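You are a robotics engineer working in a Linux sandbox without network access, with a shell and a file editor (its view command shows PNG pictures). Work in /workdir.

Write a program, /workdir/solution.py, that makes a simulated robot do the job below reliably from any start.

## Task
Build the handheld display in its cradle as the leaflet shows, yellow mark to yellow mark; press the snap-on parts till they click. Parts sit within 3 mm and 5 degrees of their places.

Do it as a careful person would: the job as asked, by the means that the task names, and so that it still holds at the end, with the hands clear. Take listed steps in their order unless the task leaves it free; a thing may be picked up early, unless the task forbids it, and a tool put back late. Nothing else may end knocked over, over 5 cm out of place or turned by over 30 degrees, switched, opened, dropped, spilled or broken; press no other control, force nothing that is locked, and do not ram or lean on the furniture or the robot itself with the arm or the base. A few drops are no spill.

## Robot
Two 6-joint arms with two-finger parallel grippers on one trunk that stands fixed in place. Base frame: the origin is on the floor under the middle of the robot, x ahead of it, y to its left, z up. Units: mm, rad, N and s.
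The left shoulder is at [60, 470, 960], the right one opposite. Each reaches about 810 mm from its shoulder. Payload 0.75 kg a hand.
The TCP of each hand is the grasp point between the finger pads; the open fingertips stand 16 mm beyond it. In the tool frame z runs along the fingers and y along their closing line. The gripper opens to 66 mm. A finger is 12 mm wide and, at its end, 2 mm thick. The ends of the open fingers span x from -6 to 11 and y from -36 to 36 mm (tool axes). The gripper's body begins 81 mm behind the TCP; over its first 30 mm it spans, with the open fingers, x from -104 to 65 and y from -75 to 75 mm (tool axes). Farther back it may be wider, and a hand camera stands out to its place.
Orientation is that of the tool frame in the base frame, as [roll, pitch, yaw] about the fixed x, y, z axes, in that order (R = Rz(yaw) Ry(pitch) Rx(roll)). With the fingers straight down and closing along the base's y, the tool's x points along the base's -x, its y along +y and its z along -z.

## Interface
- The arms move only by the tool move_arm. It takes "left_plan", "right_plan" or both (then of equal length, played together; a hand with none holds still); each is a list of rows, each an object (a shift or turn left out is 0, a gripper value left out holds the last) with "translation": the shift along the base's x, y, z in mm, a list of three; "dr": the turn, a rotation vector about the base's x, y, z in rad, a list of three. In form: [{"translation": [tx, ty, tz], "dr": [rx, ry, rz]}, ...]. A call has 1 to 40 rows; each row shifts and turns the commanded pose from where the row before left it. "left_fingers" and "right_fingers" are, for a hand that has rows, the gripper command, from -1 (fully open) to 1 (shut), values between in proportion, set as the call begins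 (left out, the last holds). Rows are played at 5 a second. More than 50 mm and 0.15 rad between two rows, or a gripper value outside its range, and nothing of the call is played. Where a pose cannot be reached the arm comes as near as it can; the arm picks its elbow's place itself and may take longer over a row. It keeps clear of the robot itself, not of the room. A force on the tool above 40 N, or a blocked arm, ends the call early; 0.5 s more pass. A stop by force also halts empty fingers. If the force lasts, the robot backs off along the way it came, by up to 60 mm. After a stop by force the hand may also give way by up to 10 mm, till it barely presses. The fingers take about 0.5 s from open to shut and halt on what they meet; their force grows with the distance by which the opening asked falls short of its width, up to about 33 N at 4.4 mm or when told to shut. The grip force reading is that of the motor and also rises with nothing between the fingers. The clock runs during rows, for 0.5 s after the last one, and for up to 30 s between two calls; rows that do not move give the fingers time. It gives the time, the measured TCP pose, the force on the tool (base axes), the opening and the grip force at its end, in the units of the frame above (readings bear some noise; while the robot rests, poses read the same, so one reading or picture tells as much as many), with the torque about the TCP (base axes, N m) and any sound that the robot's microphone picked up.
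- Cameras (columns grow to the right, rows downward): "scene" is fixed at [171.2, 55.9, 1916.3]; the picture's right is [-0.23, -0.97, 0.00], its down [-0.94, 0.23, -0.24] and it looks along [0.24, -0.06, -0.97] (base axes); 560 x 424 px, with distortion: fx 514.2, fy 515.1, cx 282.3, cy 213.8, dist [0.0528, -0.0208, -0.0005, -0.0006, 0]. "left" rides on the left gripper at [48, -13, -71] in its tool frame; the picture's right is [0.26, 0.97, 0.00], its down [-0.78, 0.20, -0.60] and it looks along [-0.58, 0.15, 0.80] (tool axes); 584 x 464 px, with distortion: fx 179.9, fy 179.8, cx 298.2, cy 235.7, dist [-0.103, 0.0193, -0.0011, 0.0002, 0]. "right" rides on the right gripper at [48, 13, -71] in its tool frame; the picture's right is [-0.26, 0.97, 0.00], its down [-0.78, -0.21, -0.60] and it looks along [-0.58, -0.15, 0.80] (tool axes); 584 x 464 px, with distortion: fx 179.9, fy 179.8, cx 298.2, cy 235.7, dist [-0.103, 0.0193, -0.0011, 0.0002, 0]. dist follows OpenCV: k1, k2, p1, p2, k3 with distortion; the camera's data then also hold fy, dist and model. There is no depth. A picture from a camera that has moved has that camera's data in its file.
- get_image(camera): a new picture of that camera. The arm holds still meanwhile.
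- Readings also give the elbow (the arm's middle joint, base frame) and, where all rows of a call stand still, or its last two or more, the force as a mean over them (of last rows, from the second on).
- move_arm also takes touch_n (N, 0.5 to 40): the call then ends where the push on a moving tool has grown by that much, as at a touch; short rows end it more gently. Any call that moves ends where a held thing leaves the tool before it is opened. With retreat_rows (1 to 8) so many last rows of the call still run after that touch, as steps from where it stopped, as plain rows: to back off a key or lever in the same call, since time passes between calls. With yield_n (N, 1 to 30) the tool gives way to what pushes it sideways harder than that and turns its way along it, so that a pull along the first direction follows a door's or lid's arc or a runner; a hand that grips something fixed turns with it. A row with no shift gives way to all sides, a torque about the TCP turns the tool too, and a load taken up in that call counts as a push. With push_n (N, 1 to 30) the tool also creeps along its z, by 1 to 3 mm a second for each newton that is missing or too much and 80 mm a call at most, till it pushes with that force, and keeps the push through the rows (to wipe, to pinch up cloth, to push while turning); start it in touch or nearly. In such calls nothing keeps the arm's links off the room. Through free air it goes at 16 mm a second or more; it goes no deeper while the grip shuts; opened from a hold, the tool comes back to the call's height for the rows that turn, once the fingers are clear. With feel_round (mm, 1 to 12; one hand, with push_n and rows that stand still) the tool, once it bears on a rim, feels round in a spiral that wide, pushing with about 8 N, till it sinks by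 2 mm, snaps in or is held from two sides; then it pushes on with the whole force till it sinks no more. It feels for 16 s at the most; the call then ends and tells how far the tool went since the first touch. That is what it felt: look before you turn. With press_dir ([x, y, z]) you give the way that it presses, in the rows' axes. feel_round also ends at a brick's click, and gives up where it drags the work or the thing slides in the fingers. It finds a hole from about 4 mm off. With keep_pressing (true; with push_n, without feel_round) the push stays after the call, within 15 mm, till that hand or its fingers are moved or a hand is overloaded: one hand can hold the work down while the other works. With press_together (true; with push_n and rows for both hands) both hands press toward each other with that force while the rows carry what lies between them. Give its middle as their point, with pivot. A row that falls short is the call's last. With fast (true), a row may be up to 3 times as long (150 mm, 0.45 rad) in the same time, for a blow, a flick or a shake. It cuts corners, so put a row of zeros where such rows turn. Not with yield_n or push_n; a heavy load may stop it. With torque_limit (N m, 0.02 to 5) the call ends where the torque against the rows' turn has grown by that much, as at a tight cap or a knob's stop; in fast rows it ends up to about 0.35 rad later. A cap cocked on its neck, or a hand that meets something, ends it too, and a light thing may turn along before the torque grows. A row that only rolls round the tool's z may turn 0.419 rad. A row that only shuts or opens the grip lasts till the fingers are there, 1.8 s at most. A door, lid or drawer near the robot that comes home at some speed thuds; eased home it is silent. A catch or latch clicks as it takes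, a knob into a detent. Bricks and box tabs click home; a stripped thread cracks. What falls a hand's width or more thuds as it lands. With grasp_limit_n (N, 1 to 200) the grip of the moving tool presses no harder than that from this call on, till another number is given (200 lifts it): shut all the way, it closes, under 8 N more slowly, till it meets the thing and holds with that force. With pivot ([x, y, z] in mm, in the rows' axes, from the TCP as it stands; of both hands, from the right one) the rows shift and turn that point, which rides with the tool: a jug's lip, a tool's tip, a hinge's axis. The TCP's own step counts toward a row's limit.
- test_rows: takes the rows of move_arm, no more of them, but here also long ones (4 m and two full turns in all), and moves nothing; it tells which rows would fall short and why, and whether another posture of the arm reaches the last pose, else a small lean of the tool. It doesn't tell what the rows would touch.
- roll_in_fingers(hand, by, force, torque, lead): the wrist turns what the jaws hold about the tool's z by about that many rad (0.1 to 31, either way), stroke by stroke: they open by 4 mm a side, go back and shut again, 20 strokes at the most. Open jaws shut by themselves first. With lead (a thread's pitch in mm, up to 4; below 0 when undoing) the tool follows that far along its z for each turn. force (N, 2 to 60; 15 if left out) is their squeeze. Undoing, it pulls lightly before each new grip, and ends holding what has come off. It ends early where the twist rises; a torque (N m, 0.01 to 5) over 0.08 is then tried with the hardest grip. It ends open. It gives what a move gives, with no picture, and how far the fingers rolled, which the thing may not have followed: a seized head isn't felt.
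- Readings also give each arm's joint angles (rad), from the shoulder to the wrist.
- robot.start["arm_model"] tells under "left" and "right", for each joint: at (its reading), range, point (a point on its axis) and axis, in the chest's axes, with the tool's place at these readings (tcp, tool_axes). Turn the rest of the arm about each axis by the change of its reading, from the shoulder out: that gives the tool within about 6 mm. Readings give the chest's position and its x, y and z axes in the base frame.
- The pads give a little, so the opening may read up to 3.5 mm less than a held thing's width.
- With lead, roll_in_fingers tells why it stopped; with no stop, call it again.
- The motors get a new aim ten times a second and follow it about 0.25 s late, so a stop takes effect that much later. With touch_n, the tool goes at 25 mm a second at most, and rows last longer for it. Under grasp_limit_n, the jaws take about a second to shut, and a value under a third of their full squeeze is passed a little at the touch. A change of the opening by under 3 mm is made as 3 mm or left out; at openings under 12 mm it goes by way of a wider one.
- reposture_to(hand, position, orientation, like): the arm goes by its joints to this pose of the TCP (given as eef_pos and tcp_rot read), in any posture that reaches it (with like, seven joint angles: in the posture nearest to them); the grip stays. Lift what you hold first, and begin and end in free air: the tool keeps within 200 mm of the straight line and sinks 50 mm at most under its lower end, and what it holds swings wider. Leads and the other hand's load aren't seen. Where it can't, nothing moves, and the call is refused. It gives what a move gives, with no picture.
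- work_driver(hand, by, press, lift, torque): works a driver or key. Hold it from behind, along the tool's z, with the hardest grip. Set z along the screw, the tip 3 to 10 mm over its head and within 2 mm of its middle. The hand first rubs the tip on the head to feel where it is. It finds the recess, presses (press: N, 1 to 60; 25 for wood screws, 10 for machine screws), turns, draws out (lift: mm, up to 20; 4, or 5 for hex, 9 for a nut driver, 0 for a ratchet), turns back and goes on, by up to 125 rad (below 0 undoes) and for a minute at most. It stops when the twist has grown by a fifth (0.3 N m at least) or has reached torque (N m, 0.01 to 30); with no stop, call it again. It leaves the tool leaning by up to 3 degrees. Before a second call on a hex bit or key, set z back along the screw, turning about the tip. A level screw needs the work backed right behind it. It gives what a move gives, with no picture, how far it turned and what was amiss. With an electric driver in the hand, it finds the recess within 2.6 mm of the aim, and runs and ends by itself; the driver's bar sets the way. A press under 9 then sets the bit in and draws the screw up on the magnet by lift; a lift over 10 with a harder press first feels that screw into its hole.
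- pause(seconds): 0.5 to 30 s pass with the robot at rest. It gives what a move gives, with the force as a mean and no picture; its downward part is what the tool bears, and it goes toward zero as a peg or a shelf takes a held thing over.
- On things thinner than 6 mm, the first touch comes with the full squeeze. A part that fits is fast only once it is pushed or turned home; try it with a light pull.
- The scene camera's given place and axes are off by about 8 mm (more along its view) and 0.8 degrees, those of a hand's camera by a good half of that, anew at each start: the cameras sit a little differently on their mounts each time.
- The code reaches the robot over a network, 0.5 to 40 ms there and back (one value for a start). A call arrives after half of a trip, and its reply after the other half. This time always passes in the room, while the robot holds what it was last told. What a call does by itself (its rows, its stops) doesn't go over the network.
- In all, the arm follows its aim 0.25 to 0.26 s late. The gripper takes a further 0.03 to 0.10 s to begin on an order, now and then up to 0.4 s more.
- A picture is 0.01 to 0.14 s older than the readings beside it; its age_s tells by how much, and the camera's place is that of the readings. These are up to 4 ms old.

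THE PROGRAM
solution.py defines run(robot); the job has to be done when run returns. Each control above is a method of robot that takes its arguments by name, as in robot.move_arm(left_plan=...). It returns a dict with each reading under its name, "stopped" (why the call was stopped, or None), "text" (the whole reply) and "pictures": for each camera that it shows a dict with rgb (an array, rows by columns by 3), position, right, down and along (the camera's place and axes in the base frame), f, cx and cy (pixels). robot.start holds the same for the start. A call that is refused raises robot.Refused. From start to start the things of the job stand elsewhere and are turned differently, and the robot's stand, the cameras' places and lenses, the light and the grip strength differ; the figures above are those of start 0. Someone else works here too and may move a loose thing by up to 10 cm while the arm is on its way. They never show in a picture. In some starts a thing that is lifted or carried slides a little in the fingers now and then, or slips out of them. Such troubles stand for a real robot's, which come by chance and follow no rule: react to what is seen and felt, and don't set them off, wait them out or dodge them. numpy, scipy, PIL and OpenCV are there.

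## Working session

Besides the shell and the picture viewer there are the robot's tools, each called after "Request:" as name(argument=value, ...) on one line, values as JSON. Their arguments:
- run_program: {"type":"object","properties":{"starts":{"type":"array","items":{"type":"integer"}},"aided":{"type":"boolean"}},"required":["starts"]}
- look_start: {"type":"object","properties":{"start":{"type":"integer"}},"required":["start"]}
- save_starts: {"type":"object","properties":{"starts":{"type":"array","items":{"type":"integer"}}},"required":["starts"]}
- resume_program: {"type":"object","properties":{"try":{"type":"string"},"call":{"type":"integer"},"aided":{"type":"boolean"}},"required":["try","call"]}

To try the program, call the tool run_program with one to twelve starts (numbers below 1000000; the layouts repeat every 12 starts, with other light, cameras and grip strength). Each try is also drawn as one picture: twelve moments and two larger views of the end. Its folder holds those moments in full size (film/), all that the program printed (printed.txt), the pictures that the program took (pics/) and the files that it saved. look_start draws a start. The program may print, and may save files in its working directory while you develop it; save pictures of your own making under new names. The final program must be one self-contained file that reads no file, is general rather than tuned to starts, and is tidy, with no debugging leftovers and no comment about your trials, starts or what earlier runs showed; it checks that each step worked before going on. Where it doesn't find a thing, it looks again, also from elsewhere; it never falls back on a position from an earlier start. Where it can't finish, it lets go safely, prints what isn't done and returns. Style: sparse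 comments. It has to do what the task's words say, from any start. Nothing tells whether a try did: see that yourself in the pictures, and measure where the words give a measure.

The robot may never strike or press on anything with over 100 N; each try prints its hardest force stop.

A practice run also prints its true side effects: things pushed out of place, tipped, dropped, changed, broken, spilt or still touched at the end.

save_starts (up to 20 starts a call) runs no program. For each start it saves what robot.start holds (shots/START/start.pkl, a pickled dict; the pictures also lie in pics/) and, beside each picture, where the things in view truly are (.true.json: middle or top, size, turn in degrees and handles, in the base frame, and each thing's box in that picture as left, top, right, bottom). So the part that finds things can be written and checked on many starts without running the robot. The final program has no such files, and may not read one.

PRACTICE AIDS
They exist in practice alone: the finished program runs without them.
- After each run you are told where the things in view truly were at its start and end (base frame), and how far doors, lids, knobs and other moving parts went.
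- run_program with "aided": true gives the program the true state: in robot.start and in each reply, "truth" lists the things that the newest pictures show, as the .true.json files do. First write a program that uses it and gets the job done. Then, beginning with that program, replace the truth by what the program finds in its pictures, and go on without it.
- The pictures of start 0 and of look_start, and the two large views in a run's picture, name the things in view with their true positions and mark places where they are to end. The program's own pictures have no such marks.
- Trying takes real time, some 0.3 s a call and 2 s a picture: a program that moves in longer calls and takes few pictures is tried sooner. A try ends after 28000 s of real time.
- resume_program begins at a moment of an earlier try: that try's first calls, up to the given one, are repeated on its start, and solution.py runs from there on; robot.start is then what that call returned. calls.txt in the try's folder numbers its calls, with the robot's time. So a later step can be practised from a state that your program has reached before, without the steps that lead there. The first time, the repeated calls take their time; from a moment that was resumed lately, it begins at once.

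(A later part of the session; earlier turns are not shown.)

```bash
cd /workdir && sed -n 345,700p src/h_job.py; sed -n 858,880p src/h_job.py
```

```text
        if len(blueness) == 2:
            for thing, kind in zip(sorted(blueness, key=blueness.get), ("diffuser", "light guide")):
                thing.become(kind)

    def place_holders(self):
        for kind, places in HOLDERS.items():
            pairs = [(complex(*places[t.kind]), complex(*t.T[:2, 3])) for t in self.things if t.kind in places]
            if len(pairs) > 1:
                model, seen = np.transpose(pairs)
                yaw = np.angle(np.vdot(model - model.mean(), seen - seen.mean()))
                middle = seen.mean() - model.mean() * np.exp(1j * yaw)
                self.add(kind, flat(middle.real, middle.imag, BENCH_Z, yaw))

    def at_rest(self, thing, shape, T):
        """How a body comes to lie at the place and heading of `T`. Small ones are taken to lie level."""
        T = flat(*T[:2, 3], 0, yaw_of(T))
        if shape.high[0] < 20:
            rim = [(*point, 0) for point in rect(*1.2 * shape.high[:2])]
            return raised(T, np.sort(self.surface(apply(T, rim), thing))[1])
        half = shape.high[:2] - 0.3
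        pts = np.stack(np.meshgrid(*np.linspace(-half, half, 21).T, 0), -1).reshape(-1, 3)
        rays = (pts + (0, 0, 20000)) / norm(pts + (0, 0, 20000))[:, None]
        underside = cast([(shape, np.eye(4))], np.array([0, 0, -20000]), rays)[0] * rays[:, 2] - 20000
        plane = np.c_[np.ones(len(pts)), pts[:, :2]]
        z, a, b = linprog([1, 0, 0], -plane, underside - self.surface(apply(T, pts), thing), bounds=(None, None)).x
        return T @ pose((0, 0, z), rotation(np.clip((b, -a, 0), -0.5, 0.5)))

    def strays(self, arm, view, painted, step, thing, kind):
        """Sightings of a thing that may lie on anything: marks and poses."""
        shape, period, scenery, tried = SHAPES[kind], WAITING[kind][2], [*self.bodies(thing), SHADOW], []
        large, work = shape.high[0] > 20, self.built[[name for name in MARKS if name in self.built][-1]].shape.solids[0]
        for foot, colour in ((2, PAINT), (20, PAINT), (42, PAINT), (0, BENCH), (9, FOAM), (8.5, WHITE),
                             (self.seat(step)[2, 3] - BENCH_Z, work.colour)):
            picture = painted if colour is PAINT else view
            for seen in sightings(picture, shape, BENCH_Z + foot, floor(colour), period, 3 - large):
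                top = apply(seen, (0, 0, shape.face))
                sight = top - view.T[:3, 3]
                for T in (seen, seen @ flat(0, 0, 0, np.pi))[:1 + (period > np.pi)]:
                    for _ in range(2):
                        T = self.at_rest(thing, shape, T)
                        now = apply(T, (0, 0, shape.face))
                        T = shifted(T, top + sight * (now[2] - top[2]) / sight[2] - now)
                    if all(norm(gap(T, U) * LEVER ** 0.5) > 2 for U in tried):
                        tried.append(T)
                        askew = 0.1 if large else 0.03
                        for mark, U in self.assess(arm, view, kind, T, (2.5, askew, askew), [], scenery):
                            yield mark, U if large else flat(*U[:2, 3], T[2, 3], yaw_of(U))

    def recognise(self, arm, view, step, thing):
        """Sightings of the thing, on whatever and whichever way up it lies; the surest come first."""
        def unexplained_share(kind, T):
            there, gone = mismatch(view, apply(T, SHAPES[kind].corners), [[(SHAPES[kind], T), *scene], scene])
            return there / gone

        for holder in self.things:
            if holder.kind in HOLDERS and self.clearance(view.T[:3, 3], [holder]) < 60:
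                self.measure(arm, view, holder, self.slack(holder), 0.33)
        self.align(arm, view)
        scene, seat, found = [*self.bodies(thing), *view.fingers], self.seat(step), []
        painted, limit = unexplained(view, SHAPES[step.kind], scene), FAINT.get(step.kind, 1.4)
        fits = [(mark, T, step.kind) for mark, T, _ in self.candidates(arm, view, step.kind)]
        for kind in (step.kind, "tipped " + step.kind, "flipped " + step.kind)[:3 - (step.kind in BORED)]:
            if kind in SHAPES:
                fits += [(mark, T, kind) for mark, T in self.strays(arm, view, painted, step, thing, kind)]
        fits = [(mark, T, kind) for mark, T, kind in fits
                if self.surface(T[None, :3, 3], thing)[0] < T[2, 3] + 6 or kind in FLIPPED]
        if view.shows(view.project(seat[:3, 3]), 120) and unexplained_share(step.kind, seat) < limit:
            loose = raised(seat, step.leave)
            seated = self.assess(arm, view, step.kind, loose, (3, 0.02, 0.02), [], self.bodies(thing))
            fits += [(mark, T, step.kind) for mark, T in seated]
            found += [Sighting(0.28, seat, step.kind)] * (step.kind in FAINT)
        twins = [t for t in self.things if t is not thing and t.kind == step.kind]
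        sheets = [t.T for t in self.things if t is not thing and not t.parent and {t.kind, step.kind} <= set(FAINT)]
        for mark, T, kind in fits:
            possible = mark > 0.12 and self.vacant(kind, T, twins) and apart(T, sheets)
            if possible and (left := unexplained_share(kind, T)) < limit:
                mark = np.sqrt(mark * max(standing_out(view, painted, SHAPES[kind], T, scene), 0.1))
                mark *= min(1.65 - 0.87 * left, 1) * (0.85 if kind in FLIPPED else 1)
                found.append(Sighting(mark * 0.75 ** sum(not apart(T, [U]) for U in thing.doubted), T, kind))
        say("  sight", [(round(float(m), 2), T[:3, 3].round().tolist(), k) for m, T, k, *_ in sorted(found, key=lambda f: -f[0])[:3]])
        return sorted(found, key=lambda one: -one.mark)

    def closer_looks(self, step, thing, spots):
        """Looks from each spot, and then closely at whatever might be the thing. Yields the surest sighting so far."""
        def sight(arm, goal):
            self.approach(arm, goal)
            return self.recognise(arm, arm.look(), step, thing)

        checked, best, back = [], Sighting(0, None, None), 75 if step.kind == "knob" else 20
        for spot in spots:
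            for hint in sight(*spot)[:6]:
                if hint.mark > max(0.18, best.mark - 0.1) and best.mark < SURE and apart(hint.T, checked):
                    checked.append(hint.T)
                    close = [one for near in self.lookout(hint.T[:3, 3], back, (50, 70, 105)) for one in sight(*near)]
                    best = max([best, *close], key=lambda one: one.mark)
            yield best

    def find(self, step, thing):
        """Looks for a thing that is not where it was: first near by, then all over the bench."""
        last = np.r_[thing.pose()[:2, 3], BENCH_Z]
        if thing.holder:
            back = (thing.holder.origin - thing.holder.hand()[:3, 3])[:2]
            last[:2] += back * 50 / max(norm(back), 100)
        self.reset(thing, flat(*last[:2], 0), np.zeros(6))
        arms = sorted(self.arms, key=lambda arm: -arm.sign * last[1])
        far = [(arm, station(arm, place)) for arm in arms for place in SURVEY + NEARER]
        spots = self.lookout(last, 45) + self.lookout(last, -45) + [(arm, T) for arm, T in far if arm.at_ease(T, 0)]
        for count, best in enumerate(self.closer_looks(step, thing, spots)):
            likely = best.mark and not thing.doubted and norm(best.T[:2, 3] - last[:2]) < 150
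            if best.mark > max(SURE - 0.04 * count * likely, 0.27):
                break
        if best.mark < 0.17:
            thing.tries += 2
            raise Lost("the %s is nowhere to be seen" % step.kind)
        self.adopt(thing, best)

    def shade(self, arm, thing, face):
        """How dark the middle of one of the thing's faces is in a new picture."""
        view = arm.look()
        self.measure(arm, view, thing, self.slack(thing))
        view.T = arm.camera()
        say("  shade", thing.kind, round(dimple(view, thing.T @ face), 2))
        return dimple(view, thing.T @ face)

    def adopt(self, thing, sighting):
        mark, T, kind = sighting
        say("  adopt", kind, round(mark, 2), T[:3, 3], round(yaw_of(T) / DEG), round(tilt_of(T) / DEG))
        thing.doubted += [T] * bool(mark < SURE)
        thing.become(kind)
        thing.ground, thing.strayed = [], True
        self.reset(thing, T, spread(thing, 2, 2.5, 0.06 if thing.shape.high[0] > 20 else 0.01, 1 / thing.shape.high[0]))
        for arm, goal in self.lookout(T[:3, 3], 20, (50, 70, 105)):
            self.approach(arm, goal)
            if kind not in BORED:
                self.inspect(arm, thing)
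            elif self.shade(arm, thing, pose((0, 0, thing.shape.face))) < 0.6:
                thing.become("flipped " + kind)


# ---------------------------------------------------------------- handling parts

class Fitter(Finder):
    """Takes a part, sets it in its seat and presses it home."""

    @staticmethod
    def holds(arm, step):
        return -4 < arm.opening - step.width < 2.5

    def check_hold(self, arm, step):
        if not self.holds(arm, step):
            raise Lost("the %s is not in the fingers" % step.kind)

    def take(self, arm, step, thing, heading, lean, skew=0):
        grip = grip_pose(step, heading, lean, skew)
        clear = max(thing.shape.face - step.grip[1], 0) + abs(skew) * step.width
        self.make_way(arm)
        above = raised(thing.T @ grip, clear + 35)
        behind = shifted(above, -40 * np.r_[above[:2, 0] / norm(above[:2, 0]), 0])
        self.travel(arm, behind if not thing.parent and arm.reach(behind) is not None else above)
        arm.set_opening(wide(step))
        if not (self.inspect(arm, thing) or thing.parent):
            raise Lost("the %s is not where it was" % step.kind)
        if not thing.parent:
            arm.move(raised(thing.T @ grip, clear + 25), pace=12)
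        arm.move(raised(thing.T @ grip, clear + 10), pace=8)
        # From straight above, the knob is hardly darker than its holder.
        if not (self.inspect(arm, thing) or thing.parent or step.kind == "knob"):
            raise Lost("the %s is not where it was" % step.kind)
        for _ in range(3):
            left = self.lower(arm, TIP, apply(thing.T @ grip, TIP))
            if left > (-1.2 if step.tilt else -2.5):
                break
            arm.move(raised(thing.T @ grip, clear + 20), pace=8)
            arm.move(raised(thing.T @ grip, clear + 8), pace=8)
        foreseen = 2.5 - self.headroom(thing.T @ grip, arm.opening, thing)
        if left > max(clear - 1.2, 4, min(foreseen, clear + 1 + step.room / 2 * tilt_of(thing.T))):
            raise Trouble("the fingers do not get down beside the %s" % step.kind)
        arm.set_opening(0, rows=10, grasp_limit_n=step.squeeze)
        say("  gripped", arm.opening, arm.reply[arm.side + "_grip_force"], arm.force)
        self.check_hold(arm, step)
        squared = wrap(heading, np.pi / 2) * bool(thing.period) + gap(thing.T @ grip, arm.hand())[5]
        T = inv(arm.hand()) @ thing.T @ flat(0, 0, 0, squared)
        T[1, 3] = 0
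        doubt = spread(thing, 0.7, 0.5, 0.015, 0.015) * [1, 0.2, 1, 1, 1, 1] * (3 if thing.parent else 1)
        doubt[3] += abs(skew) / 2
        thing.ground, thing.doubted, thing.held_as, thing.stuck = [], [], step, False
        self.reset(thing, T, doubt, holder=arm)
        self.rise(arm)
        self.check_hold(arm, step)

    def resting_places(self, step, thing, rolls):
        """Batches of ways to lay the held thing down, as costs and poses of the hand: at home, then on the bench."""
        level, home = thing.T[:3, :3].T, self.home(thing)
        if home is not None:
            yield [(3 * turn * (thing.period > np.pi), home @ flat(0, 0, 0, turn) @ inv(thing.T))
                   for turn in (0, np.pi)]
        period = thing.period if thing.kind == step.kind else np.pi
        for roll in rolls:
            ways = []
            for turn in np.arange(24) * 15 * DEG:
                T = flat(0, 0, 0, yaw_of(self.seat(step)) + turn) @ pose(rot=rotation(-roll * level[:, 1]) @ level)
                lowest = np.vstack([apply(T @ thing.T, thing.shape.corners), apply(T, FINGERS[0].pts)])[:, 2].min()
                askew = abs(wrap(turn, period)) if thing.period or roll else 0
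                ways.append((3 * askew, shifted(T, self.free_spot(thing) - (*(T @ thing.T)[:2, 3], lowest))))
            yield ways

    def put_down(self, arm, step, thing, rolls=(0,)):
        """Lays the held thing down where it is easy to take again, rolled by the first of `rolls` that can be done."""
        for ways in self.resting_places(step, thing, rolls):
            ways = [(cost + norm(gap(hand, arm.hand())[3:]), hand) for cost, hand in ways
                    if arm.at_ease(hand, 90) and self.headroom(raised(hand, 2), wide(step), thing) > 0]
            if ways:
                break
        else:
            raise Trouble("there is no place to put the %s" % step.kind)
        hand = min(ways, key=lambda way: way[0])[1]
        say("  put down", hand[:3, 3], hand[:3, 2])
        if len(rolls) > 1:
            self.rise(arm, CARRY + 40)
            arm.move(raised(hand, 90))
        self.travel(arm, raised(hand, 16))
        if self.lower(arm, TIP, apply(hand, TIP) + (0, 0, 0.7)) > 0.4:
            arm.shift((0, 0, 3))
        arm.let_go(wide(step))
        self.reset(thing, thing.pose(), spread(thing, 2, 1, 0.02, 0.03))
        self.rise(arm)

    def slide(self, arm, step, held):
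        """Pushes the low corner of a part, `held` in the hand, into the pocket's. Returns its height once there."""
        seat, (_, corner, way) = self.seat(step), self.entry(arm, step)
        for _ in range(6):
            T = inv(seat) @ arm.hand() @ held
            lack = ((corner - apply(T, corner)) * np.sign(corner))[:2].max() + 0.5
            say("   slide", apply(T, corner) - corner, "F", arm.force)
            if lack < 0.3 or arm.force[2] > 9:
                break
            arm.shift(way * min(lack + 0.5, 2))
        T = inv(seat) @ arm.hand() @ held
        return apply(T, corner)[2] if norm(T[:2, 3]) < 3.5 else np.inf

    def put(self, arm, step, thing, turn):
        """Brings the held part down on to its seat and lets go; where it meets an edge, it goes up and tries again."""
        def goal(height):
            return raised(self.entry(arm, step)[0] @ flat(0, 0, 0, turn) @ inv(thing.T), height)

        for attempt in range(7):
            self.belief.loosen(thing.slot, 0.3 * self.slack(thing) * (attempt > 0))
            self.travel(arm, arm.near(pose((*self.backdrop(thing)[:2], max(CARRY, goal(25)[2, 3])), goal(0)[:3, :3])))
            self.check_hold(arm, step)
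            self.inspect(arm, thing)
            for height in (30, 11):
                self.travel(arm, goal(step.mouth + height))
                self.check_hold(arm, step)
                self.inspect(arm, thing, 0.6, loose=False)
            say("  hover", untwist(inv(self.seat(step) @ flat(0, 0, 0, turn)) @ thing.pose()) * [1, 1, 1, 1e3, 1e3, 1e3])
            T, corner, _ = self.entry(arm, step)
            beyond = 1.5 if step.tilt else 0
            aside = 0.7 * np.array([np.cos(2.4 * attempt), np.sin(2.4 * attempt), 0]) * (attempt > 1)
            point = apply(thing.T @ flat(0, 0, 0, -turn), corner)
            left = self.lower(arm, point, apply(T, corner) + aside - (0, 0, beyond), step.mouth - step.leave + beyond,
                              0.9 if step.tilt else 0.6)
            if step.tilt and left - beyond < step.short + 1:
                left = self.slide(arm, step, thing.T @ flat(0, 0, 0, -turn))
            self.jostle()
            say("  down", untwist(inv(self.seat(step) @ flat(0, 0, 0, turn)) @ thing.pose()) * [1, 1, 1, 1e3, 1e3, 1e3])
            if left < step.short or self.ear.clicked:
                self.check_hold(arm, step)
                arm.let_go(step.spread)
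                if self.ear.clicked or arm.opening > step.spread - 4:
                    return
                # The fingers are caught within a rim, and would lift that part out.
                arm.set_opening(0, rows=10, grasp_limit_n=step.squeeze)
                step = step._replace(leave=step.leave + 1.5)
            self.rise(arm, arm.hand()[2, 3] + 30)
        raise Trouble("the %s does not go in" % step.kind)

    def settle(self, step, thing, loose):
        """From now on the thing is taken to lie in its seat."""
        self.jostle()
        doubt = spread(thing, 0.8, 1.2, 0.004, 0.02) * (1 if loose else 0.4)
        self.reset(thing, self.seat(step), doubt, self.built[step.base])

    def overlook(self, arm, step, thing):
        """Looks straight down on a part in its seat, with the fingers out of the way. Returns how far off it lies."""
        self.rise(arm)
        arm.set_opening(66)
        over = shifted(arm.hand(), (thing.T[:3, 3] - arm.camera()[:3, 3]) * [1, 1, 0])
        if arm.solve(over) is not None:
            arm.move(over)
        seen = self.inspect(arm, thing, 0.33)
        off = untwist(inv(self.seat(step)) @ thing.T)
        say("  left", seen, off * [1, 1, 1, 1e3, 1e3, 1e3])
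        return np.abs(off[:2]).max() + abs(off[5]) * thing.shape.high[0] * bool(thing.period) if seen else np.inf

    def touch(self, arm, spot, opening, heading, lean):
        """Rests the fingertips on the origin of the frame `spot`."""
        hand = spot @ flat(0, 0, 0, heading) @ pose((0, 0, 0), leaning(0, lean)) @ pose(-TIP)
        for _ in range(3):
            self.rise(arm, hand[2, 3] + 28)
            if abs(arm.opening - opening) > 3:
                arm.set_opening(opening, rows=6, grasp_limit_n=20)
            self.travel(arm, raised(hand, 16))
            if self.lower(arm, TIP, apply(hand, TIP) - (0, 0, 6), 9, 0.9) < np.inf:
                say("  touch", apply(inv(spot) @ arm.hand(), TIP))
                return
        raise Trouble("the fingers cannot be lined up")

    def lies_flat(self, arm, step, thing, heading, lean):
        """Feels the part's height at two opposite corners, and wipes one that is left on the rim into the pocket."""
        _, corner, way = self.entry(arm, step)
        for side in SIDES:
            spot = self.seat(step) @ pose(0.55 * side * corner + (0, 0, thing.shape.face))
            for _ in range(3):
                self.touch(arm, spot, 0, heading, lean)
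                arm.bear(3)
                height = apply(inv(spot) @ arm.hand(), TIP)[2]
                say("  height", side, height, arm.force)
                if height < 1.1:
                    break
                arm.bear(3, np.tile(-side * 1.5 * way, (8, 1)))
                say("  rubbed", apply(inv(spot) @ arm.hand(), TIP), arm.force)
            else:
                return False
        return True

    def bring(self, step, thing, plan):
        arm, lean, skew, taking, putting = plan
        say(step.kind, arm.side, np.array([lean, skew, taking, putting]) / DEG)
        if thing.period <= np.pi:
            turn = taking - putting * bool(thing.period)
            thing.T, taking = thing.T @ flat(0, 0, 0, turn), taking - turn
        self.take(arm, step, thing, taking, lean, skew)
        self.put(arm, step, thing, putting - taking)

    def finish(self, step, thing, plan):
        """Sees to it that a part which lies in its seat is home, and checks that."""
        arm, lean, _, _, heading = plan
        self.settle(step, thing, not self.ear.clicked)
        if step.tilt:
            sits = self.lies_flat(arm, step, thing, heading, lean)
            self.settle(step, thing, not sits)
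        for _ in range(2):
            if step.press and not self.ear.clicked:
                self.overlook(arm, step, thing)
                self.touch(arm, thing.T @ pose((0, 0, step.press[1])), step.press[0], heading, lean)
                arm.press(TIP)
                self.settle(step, thing, not self.ear.clicked)
        off = self.overlook(arm, step, thing)
        if off == np.inf and not self.ear.clicked:
            raise Lost("the %s is not in its place" % step.kind)
        if not (sits if step.tilt else self.ear.clicked if step.press else off < 2.2):
            raise Trouble("the %s does not sit right" % step.kind)


# ---------------------------------------------------------------- the job


    def withdraw(self):
        """Lays down what is still held and takes both hands clear of the work."""
        for arm in self.arms:
            if arm.command is not None:
                with suppress(Trouble):
                    for thing in self.things:
                        if thing.holder is arm:
                            self.recover(thing)
                with suppress(Trouble):
                    self.park(arm)


def run(robot):
    job, remaining = Job(robot), list(STEPS)
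    try:
        job.prepare()
        while remaining:
            job.install(remaining[0])
            remaining.pop(0)
    except (Trouble, ValueError) as trouble:
        print("Stopped: %s. Not fitted: %s." % (trouble, ", ".join(step.kind for step in remaining)))
    job.withdraw()
```

```bash
cd /workdir && cat src/f_arm.py; cat devjob.py; cat exp31.py; cat edit.py
```

```text
# ---------------------------------------------------------------- one arm

class Trouble(Exception):
    """A step did not work."""


class Lost(Trouble):
    """A part is not where it should be."""


class Ear:
    """Keeps track of whether the part being fitted has clicked home and stayed there."""
    clicked = False

    def listen(self, reply):
        heard = " ".join(line for line in reply["text"].splitlines() if line.startswith("heard"))
        if "snap" in heard or "pop" in heard:
            self.clicked = heard.rfind("snap") > heard.rfind("pop")
        return reply


class Arm:
    """An arm with its calibration. Joint angles `q` are as the motors read; poses are of the true fingers."""
    # joint offsets, sag of shoulder and elbow, twists of base and tool, a local twist, the camera's mount
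    DOUBT = np.r_[[0.04] * 6, 0.01, 0.01, [3] * 3, [0.008] * 3, [2] * 3, [0.008] * 3, [0.35] * 3, [0.002] * 3,
                  5, 5, 8, [0.012] * 3]
    LOCAL, MOUNT = slice(20, 26), slice(26, 32)
    LONGEST = 597
    # points of the gripper that must stay ahead of the robot's own stand, and the least x that they may have
    BULK, STAND = np.array([(0, 38, -60), (0, -38, -60), (-79, 0, -112), (36, 0, -71)]), 217
    FRICTION = np.array([2.6, 0, 6, 2.7, 4.5, 2.5]) / 1000
    PLAY = np.array([2.7, 24, 7.4, 2, 3.9, 3.4]) / 1000
    GAIN = np.array([0.62, 0.92, 0.8, 0.68, 0.62, 0.8])
    CREEP = np.array([0.11, 0, 0.08, 0.16, 0.2, 0.09])
    STIFFNESS = np.array([240, 240, 227, 190, 190, 190]) * 1000
    REVERSAL = np.array([0.8, 0.5, 3, 2, 2, 2]) / 1000
    SCATTER = np.array([1.5, 2, 2, 2.5, 3, 3]) / 1000

    def __init__(self, robot, side, belief, ear):
        self.robot, self.side, self.belief, self.ear = robot, side, belief, ear
        self.sign = 1 if side == "left" else -1
        model, chest = robot.start["arm_model"][side], np.array(robot.start["chest position"])
        self.real = [i for i, (low, high) in enumerate(model["range"]) if high > low]
        self.zero, self.range, points, axes = (np.array(model[k])[self.real] for k in ("at", "range", "point", "axis"))
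        self.points, self.axes = points + chest, axes / norm(axes)[:, None]
        self.tool = pose(model["tcp"] + chest, Rotation.from_matrix(np.transpose(model["tool_axes"])).as_matrix())
        self.mount = inv(self.stated_pose(robot.start)) @ View(robot.start["pictures"][side]).T
        self.errors, self.slot = np.zeros(len(self.DOUBT)), belief.join(self, self.DOUBT)
        self.trail, self.shoulder_play = np.array([0, 5, 7, -1, 0, 0]) / 1000, 0.045
        self.way, self.strain = np.zeros(6), np.zeros(6)
        self.command, self.adrift = None, False
        self.read(robot.start)
        self.last_look, self.origin = self.hand(), self.hand()[:3, 3]

    def correct(self, change):
        self.errors += change

    def chain(self, q):
        """The tool pose that the robot reckons with, and its Jacobian."""
        T, centres, axes = np.eye(4), np.empty((6, 3)), np.empty((6, 3))
        for i, angle in enumerate(q - self.zero):
            centres[i], axes[i] = apply(T, self.points[i]), T[:3, :3] @ self.axes[i]
            R = rotation(self.axes[i] * angle)
            T = T @ pose(self.points[i] - R @ self.points[i], R)
        T = T @ self.tool
        return T, np.c_[np.cross(axes, T[:3, 3] - centres), axes].T

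    def hand(self, q=None, errors=None):
        q, e = self.q if q is None else q, self.errors if errors is None else errors
        sag = np.r_[0, e[6] * (np.sin(q[1]) - 0.7), e[7] * (np.sin(q[1] + q[2]) - 1), 0, 0, 0]
        base = pose(self.points[1])
        return base @ twist(e[8:14]) @ inv(base) @ self.chain(q + e[:6] + sag)[0] @ twist(e[14:20]) @ twist(e[20:26])

    def camera(self, errors=None):
        e = self.errors if errors is None else errors
        return self.hand(errors=e) @ self.mount @ twist(e[self.MOUNT])

    def sensitivity(self, frame, in_hand):
        """How each of the arm's errors makes a body at `frame` seem twisted to the camera."""
        T = self.camera()
        steps = np.diag(self.DOUBT) * 1e-3
        J = np.array([untwist(inv(T) @ self.camera(self.errors + d)) / d.sum() for d in steps]).T
        if in_hand:
            J[:, :self.MOUNT.start] = 0
        return -adjoint(inv(frame) @ T) @ J

    def look(self):
        keep = 0.9 * np.exp(-norm(gap(self.last_look, self.hand()) * LEVER) / 150)
        slot = slice(self.slot.start + self.LOCAL.start, self.slot.start + self.LOCAL.stop)
        self.belief.rewrite(slot, self.belief.rows((slot, keep * np.eye(6))))
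        self.belief.loosen(slot, np.sqrt(1 - keep ** 2) * self.DOUBT[self.LOCAL])
        self.errors[self.LOCAL] *= keep
        self.last_look = self.hand()
        view = View(self.call("get_image", camera=self.side)["pictures"][self.side])
        view.T, view.fingers = self.camera(), self.fingers()
        return view

    def joints(self, goal, seed, model=None):
        q = np.array(seed, float)
        for _ in range(40):
            T, J = self.chain(q)
            miss = gap(model(q) if model else T, goal)
            if np.abs(miss * LEVER).max() < 0.005:
                return q
            J = J * LEVER[:, None]
            step = np.linalg.solve(J.T @ J + 25 * np.eye(6), J.T @ (miss * LEVER))
            q += step * min(1, 0.5 / np.abs(step).max())
            q[2] = max(q[2], 0.25)
        return None

    def solve(self, goal, spare=0):
        """Joint angles well within the arm's limits that put the fingers at `goal`, or None."""
        wrist = apply(goal, (0, 0, -200)) - self.points[1]
        if norm(wrist) > self.LONGEST + 15:
            return None
        waist = -self.sign * np.arctan2(wrist[1], wrist[0])
        roll = wrap(waist + self.sign * np.arctan2(-goal[1, 0], -goal[0, 0]))
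        q = self.joints(goal, (waist, 0.5, 1.1, 0, 1.4, roll), self.hand)
        if q is None:
            return None
        q = wrap(q)
        wrist = apply(self.chain(q)[0], (0, 0, -200)) - self.points[1]
        within = (q > self.range[:, 0] + 0.015) & (q < self.range[:, 1] - 0.015)
        return q if within.all() and q[4] > 0.1 and norm(wrist) < self.LONGEST - spare else None

    def reach(self, goal, spare=0):
        """Like `solve`, but only if the gripper also keeps clear of the stand."""
        q = self.solve(goal, spare)
        return q if q is not None and apply(self.chain(q)[0], self.BULK)[:, 0].min() > self.STAND + spare else None

    def at_ease(self, goal, lift):
        """Whether `goal` and the pose over it can be reached with the wrist bent; a straight one spins the forearm."""
        return all(q is not None and q[4] > 0.3 for q in (self.reach(shifted(goal, (0, 0, z))) for z in (0, lift)))

    def near(self, goal):
        """`goal`, or else a pose at the same place that is within reach; failing that, the present one."""
        goals = (goal @ pose((0, 0, 0), rotation(axis * angle * DEG))
                 for angle in (0, 8, -8, 20, -20, 40, -40) for axis in np.eye(3)[1:])
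        return next((T for T in goals if self.solve(T) is not None), self.hand())

    def call(self, control, **arguments):
        try:
            return self.ear.listen(getattr(self.robot, control)(**arguments))
        except self.robot.Refused as refusal:
            raise Trouble("%s was refused (%s)" % (control, refusal)) from refusal

    def stated_pose(self, reply):
        turn = Rotation.from_euler("xyz", reply[self.side + "_tcp_rot"])
        return pose(reply[self.side + "_eef_pos"], turn.as_matrix())

    def read(self, reply):
        """The joint readings are coarse, so the tool's pose refines them."""
        angles = np.array(reply[self.side + "_joint angles"])[self.real]
        T, J = self.chain(angles)
        weight = 1 / np.array([0.05] * 3 + [0.0007] * 3) ** 2
        miss = gap(T, self.stated_pose(reply))
        self.q = angles + np.linalg.solve((J.T * weight) @ J + np.eye(6) / 0.0005 ** 2, (J.T * weight) @ miss)
        self.opening, self.squeeze = reply[self.side + "_gripper_width"], reply[self.side + "_grip_force"]
        self.force = np.array(reply[self.side + "_contact_force"])
        self.reply = reply

    def lag(self, q, way):
        """How far the joints rest from their command after turning the given way."""
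        lag = self.trail - self.FRICTION * way
        lag[1] += self.shoulder_play * self.load(q) * (1 - way[1]) / 2
        return lag

    @staticmethod
    def load(q):
        return 0.2 + 0.45 * np.sin(q[1] + 0.2) + 0.35 * np.sin(q[1] + q[2])

    def take_control(self, q):
        """Goes to `q` in free air, after which the robot's commanded pose is known."""
        command, like = q - self.lag(q, self.way), np.zeros(7)
        T, like[self.real] = self.chain(command)[0], q
        self.read(self.call("reposture_to", hand=self.side, position=T[:3, 3].tolist(), like=like.tolist(),
                            orientation=Rotation.from_matrix(T[:3, :3]).as_euler("xyz").tolist()))
        self.aim, self.command, self.adrift = q, command, False

    def lose_control(self):
        self.aim, self.command, self.adrift = self.q, self.q - self.lag(self.q, self.way), True

    def sense(self, trust):
        """The force reading shows how far the shoulder and the elbow have taken up their play."""
        shoulder, elbow = -self.force @ self.chain(self.q)[1][:3, 1:3] / self.STIFFNESS[1:3]
        surprise = elbow + 0.0025 - self.strain[2]
        self.strain[2] += surprise * np.clip(abs(surprise) / 0.018, trust, 0.8)
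        if shoulder < -0.005:
            self.strain[1] = min(self.strain[1], self.PLAY[1] + shoulder)

    def play(self, rows, **options):
        """Returns whether all rows were played."""
        self.origin = self.hand()[:3, 3]
        self.read(self.call("move_arm", **{self.side + "_plan": rows}, **options))
        cut_short = self.reply["stopped"] or "out of reach" in self.reply["text"]
        if cut_short:
            say("  STOP", str(cut_short)[:110])
            self.lose_control()
            if "left the tool" in (self.reply["stopped"] or ""):
                raise Lost("the part slipped from the fingers")
        return not cut_short

    def send(self, commands, **options):
        if any(q is None for q in commands):
            raise Trouble("a pose is out of reach")
        rows, T = [], self.chain(self.command)[0]
        for q in commands:
            step, T = gap(T, self.chain(q)[0]), self.chain(q)[0]
            count = int(max(norm(step[:3]) / 49, norm(step[3:]) / 0.148)) + 1
            rows += [{"translation": (step[:3] / count).tolist(), "dr": (step[3:] / count).tolist()}] * count
        if not all(self.play(rows[i:i + 40], **options) for i in range(0, len(rows), 40)):
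            return False
        self.command = commands[-1]
        return True

    def follow(self, path):
        """Drives through the joint angles in `path`, with each joint's friction taken up ahead."""
        self.aim = np.r_[self.q[0], self.aim[1:]]
        self.way[0] = 0
        commands = []
        for q in path:
            way = np.clip(self.way + (q - self.aim) / self.REVERSAL, -1, 1)
            if abs(way[1] - self.way[1]) > 0.5:
                commands.append(self.aim - self.lag(self.aim, way))
            self.aim, self.way = q, way
            commands.append(q - self.lag(q, way))
        if not self.send([*commands, commands[-1]]):
            raise Trouble("the %s arm met something" % self.side)
        if self.adrift:
            self.take_control(self.aim)
        J = self.chain(self.q)[1] / np.array([0.4] * 3 + [0.006] * 3)[:, None]
        miss = 0.6 * np.linalg.solve(J.T @ J + np.diag(self.SCATTER ** -2), J.T @ J @ (self.q - self.aim))
        if self.way[1] < 0.9:
            self.shoulder_play += 0.36 * (self.q - self.aim)[1] * (self.way[1] < -0.9)
            miss *= [0, 0, 0.2, 0.2, 0.2, 0.2]
        self.trail = np.clip(self.trail + miss * [0.3, 1, 1, 1, 1, 1], -0.04, 0.04)
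        self.shoulder_play = np.clip(self.shoulder_play, 0, 0.12)
        self.strain = self.PLAY * self.way
        self.sense(0.42)

    def nudge(self, point, target):
        """One short step down that brings `point` of the hand to `target`, allowing for the joints' play.

        The commanded orientation stays as it is, because any turn scatters the arm by a millimetre.
        """
        before, command, (T, J) = self.q, self.command, self.chain(self.command)
        miss, per_mm = target - apply(self.hand(), point), np.linalg.inv(J)[:, :3]
        effect = np.array([apply(self.hand(before + d), point) - target + miss for d in 1e-3 * np.eye(6)]) * 1e3
        shift, rng = miss, np.random.default_rng(0)
        for width in (4, 1.2, 0.3):
            trial = np.vstack([shift, shift + width * rng.standard_normal((1500, 3))])
            strain = self.strain + trial @ per_mm.T
            turned = self.GAIN * (strain - np.clip(strain, -self.PLAY, self.PLAY)) + self.CREEP * strain
            risk = np.c_[0.1 * (trial - miss * [0, 0, 1]), 80 * np.maximum(self.PLAY[1] - strain[:, 1], 0),
                         0.5 * np.minimum(np.abs(strain[:, 2]) / self.PLAY[2], 1.15) ** 2]
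            shift = trial[norm(np.c_[(turned @ effect - miss) * [1, 1, 0.5], risk]).argmin()]
        self.send([self.joints(shifted(T, shift), command)])
        turned = self.q - before
        limit, slid = self.PLAY + 0.12 * np.abs(turned), np.minimum(np.abs(turned) / 0.0025, 1)
        self.strain = np.clip(self.strain + self.command - command - turned, -limit, limit)
        self.strain += 0.66 * slid * (np.sign(turned) * limit - self.strain)
        self.sense(0.22)
        self.aim, self.way = self.q, np.where(slid > 0.3, np.sign(turned), self.way)

    def shift(self, d):
        self.send([self.joints(shifted(self.chain(self.command)[0], d), self.command)])
        self.aim = self.q

    def bear(self, force, shifts=np.zeros((3, 3))):
        """The robot itself keeps a downward push through the shifts, which leaves its command unknown."""
        self.play([{"translation": d.tolist()} for d in shifts], push_n=force, press_dir=[0, 0, -1])
        self.lose_control()

    def press(self, point):
        """Leans straight down on `point` of the hand, harder and harder till it clicks, and eases off again."""
        rest, start, down = self.command, apply(self.hand(), point), np.array([0, 0, -1])
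        wrench = np.r_[down, np.cross(start - self.hand()[:3, 3], down)]
        per_newton = wrench @ self.chain(self.q)[1] / self.STIFFNESS
        for force in range(4, 54, 4):
            done = self.send([rest + force * per_newton] * 2)
            say("   press", force, apply(self.hand(), point) - start, "F", self.force)
            if self.ear.clicked or not done or norm((apply(self.hand(), point) - start)[:2]) > 4:
                break
        if done:
            self.send([rest + share * force * per_newton for share in (0.75, 0.5, 0.25, 0, 0)])
        self.aim = self.q

    def move(self, goal, pace=30):
        """Moves the fingers to `goal`, at `pace` mm a row, their height changing evenly."""
        q = self.solve(goal)
        if q is None:
            raise Trouble("a pose is out of reach")
        if norm(gap(self.hand(self.aim), self.hand())[:3]) > 4:
            self.aim = self.q
        start = self.hand(self.aim)
        count = int(1.4 * max(norm(gap(start, goal)[:3]) / pace, np.abs(q - self.aim).max() / 0.1)) + 1
        path = []
        for s in (1 - np.cos(np.arange(1, count + 1) * np.pi / count)) / 2:
            between = self.aim + s * (q - self.aim)
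            if count > 3:
                rise = start[2, 3] + s * (goal[2, 3] - start[2, 3]) - self.hand(between)[2, 3]
                bend = np.array([0, 1, 0, 0, -1, 0])
                between = between + bend * rise / (self.chain(between)[1][2] @ bend)
            path.append(between)
        self.follow(path)

    def fingers(self):
        T = self.hand()
        return [(shape, T @ pose((0, side * self.opening / 2, 0))) for side, shape in zip(SIDES, FINGERS)]

    def set_opening(self, opening, rows=3, **options):
        options[self.side + "_fingers"] = float(np.clip(1 - opening / 33, -1, 1))
        self.send([self.command] * rows, **options)

    def let_go(self, opening):
        """Opens the fingers, and farther if they have sunk round something wider and squeeze that."""
        for extra in (0, 3, 6):
            self.set_opening(opening + extra, rows=5)
            if self.squeeze < 2:
                break


import pickle as _pk, os as _os, time as _tm
np.set_printoptions(precision=1,suppress=True,linewidth=200)
class Log:
    def __init__(s,robot,n=0):
        s.r=robot; s.start=robot.start; s.Refused=robot.Refused; s.f=open('log.pkl','wb'); s.n=n; s.tag=''
        s.put('start',{},robot.start)
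    def put(s,name,k,r):
        s.last=r
        _pk.dump((s.n,name,s.tag,k,r),s.f); s.f.flush(); s.n+=1
    def __getattr__(s,name):
        def call(**k):
            r=getattr(s.r,name)(**k); s.put(name,k,r)
            t=r.get('text','')
            for key in ('sound','Sound','hear','click'):
                if key in t: say('   TEXT',[l for l in t.split('\n') if key in l][:2]);break
            return r
        return call
ALLENDS=False;LOG=None;_F=None;_V=None
def say(*a):
    global _F
    if _F is None: _F=open('say.txt','w')
    print(LOG.n-1 if LOG else '',*a,file=_F,flush=True)
def _ids():
    d={id(v):('g',k) for k,v in globals().items() if isinstance(v,type) and v.__module__==Job.__module__}
    d.update({id(v):('s',k) for k,v in SHAPES.items()});d[id(LOG)]=('r',0)
    d.update({id(v[1]):('w',k) for k,v in WAITING.items() if v[1]})
    return d
def save(job,name):
    ids=_ids()
    class P(_pk.Pickler):
        def persistent_id(s,o): return ('t',STEPS.index(o)) if isinstance(o,Step) and o in STEPS else ('u',tuple(o)) if isinstance(o,Step) else ('n',0) if isinstance(o,(Fit,View)) else ids.get(id(o))
    with open('cp_%s.pkl'%name,'wb') as f:
        _pk.dump(LOG.n-1,f);P(f).dump(job)
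    say('CHECKPOINT',name)
def restore(path):
    class U(_pk.Unpickler):
        def persistent_load(s,p): return {'t':STEPS.__getitem__,'u':lambda k:Step(*k),'g':lambda k:globals()[k],'s':SHAPES.get,'r':lambda k:LOG,'w':lambda k:WAITING[k][1],'n':lambda k:None}[p[0]](p[1])
    with open(path,'rb') as f:
        n=_pk.load(f);job=U(f).load()
    if not hasattr(job,'ear'):
        job.ear=Ear()
        for a in job.arms: a.ear=job.ear
        for t in job.things: t.__dict__.setdefault('stuck',False)
    if LOG: LOG.n=n+1
    return job
_measure=Scene.measure
def _m(self,arm,view,thing,*a,**k):
    global _V
    thing.surprise=0;T0=thing.pose();t=_tm.time()
    ok=_measure(self,arm,view,thing,*a,**k);f=thing.fit
    say('     see',thing.kind,'OK' if ok else 'NO','%.2f n%d s%.0f'%(f.score,f.count,thing.surprise),untwist(inv(T0)@f.frame)*[1,1,1,1e3,1e3,1e3])
    if _V is None: _V=open('fits.pkl','wb')
    if f.count>=5: _pk.dump((LOG.n-1,arm.side,thing.kind,ok,f.edges.uv+f.edges.normal*0,f.agree,view.T,f.frame,arm.hand(),arm.opening,[(t.kind,t.pose()) for t in self.things]),_V);_V.flush()
    return ok
Scene.measure=_m
def run(robot):
    global LOG
    LOG=robot=Log(robot)
    if 'arm_model' in robot.start and not RESUME:
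        job=Job(robot);job.prepare();first=0
    else:
        job=restore(RESUME);first=int(RESUME.split('_')[-1][:-4].strip('p'))
    main(job,first)
def truth(*word):
    return [(t['name'][-9:],t['centre'],t.get('yaw'),t.get('tilt')) for t in LOG.last.get('truth',[]) if any(w in t['name'] for w in word)]
def main(job,first):
    try:
        for k in range(first,LAST):
            save(job,k);job.install(STEPS[k])
        save(job,LAST);say('ALL DONE')
    except Trouble as e: print('GAVE UP',e);say('GAVE UP',e)
    job.withdraw()
def main(job,first):
    for a in job.arms:
        if a.side+'_joint angles' in LOG.start: a.read(LOG.start)
        a.lose_control()
    step=STEPS[first]
    _at=Job.attempt;n=[0]
    def at(self,step,thing,lost):
        n[0]+=1
        return _at(self,step,thing,lost or n[0]==1)
    Job.attempt=at
    for k in range(first,LAST):
        try:
            job.install(STEPS[k]);say('RESULT ok',k,truth(STEPS[k].kind))
        except Trouble as e: say('RESULT FAIL',e);break
    say('ALL DONE');job.withdraw()
def sub(f,*pairs):
    import glob
    f=glob.glob('/workdir/src/%s_*.py'%f)[0] if len(f)==1 else f
    s=open(f).read()
    for a,b in pairs:
        assert s.count(a)>=1,(f,a)
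        s=s.replace(a,b)
    open(f,'w').write(s)
def cut(f,a,b,new):
    import glob
    f=glob.glob('/workdir/src/%s_*.py'%f)[0] if len(f)==1 else f
    s=open(f).read();i=s.index(a);j=s.index(b,i) if b else len(s)
    open(f,'w').write(s[:i]+new+s[j:])
```

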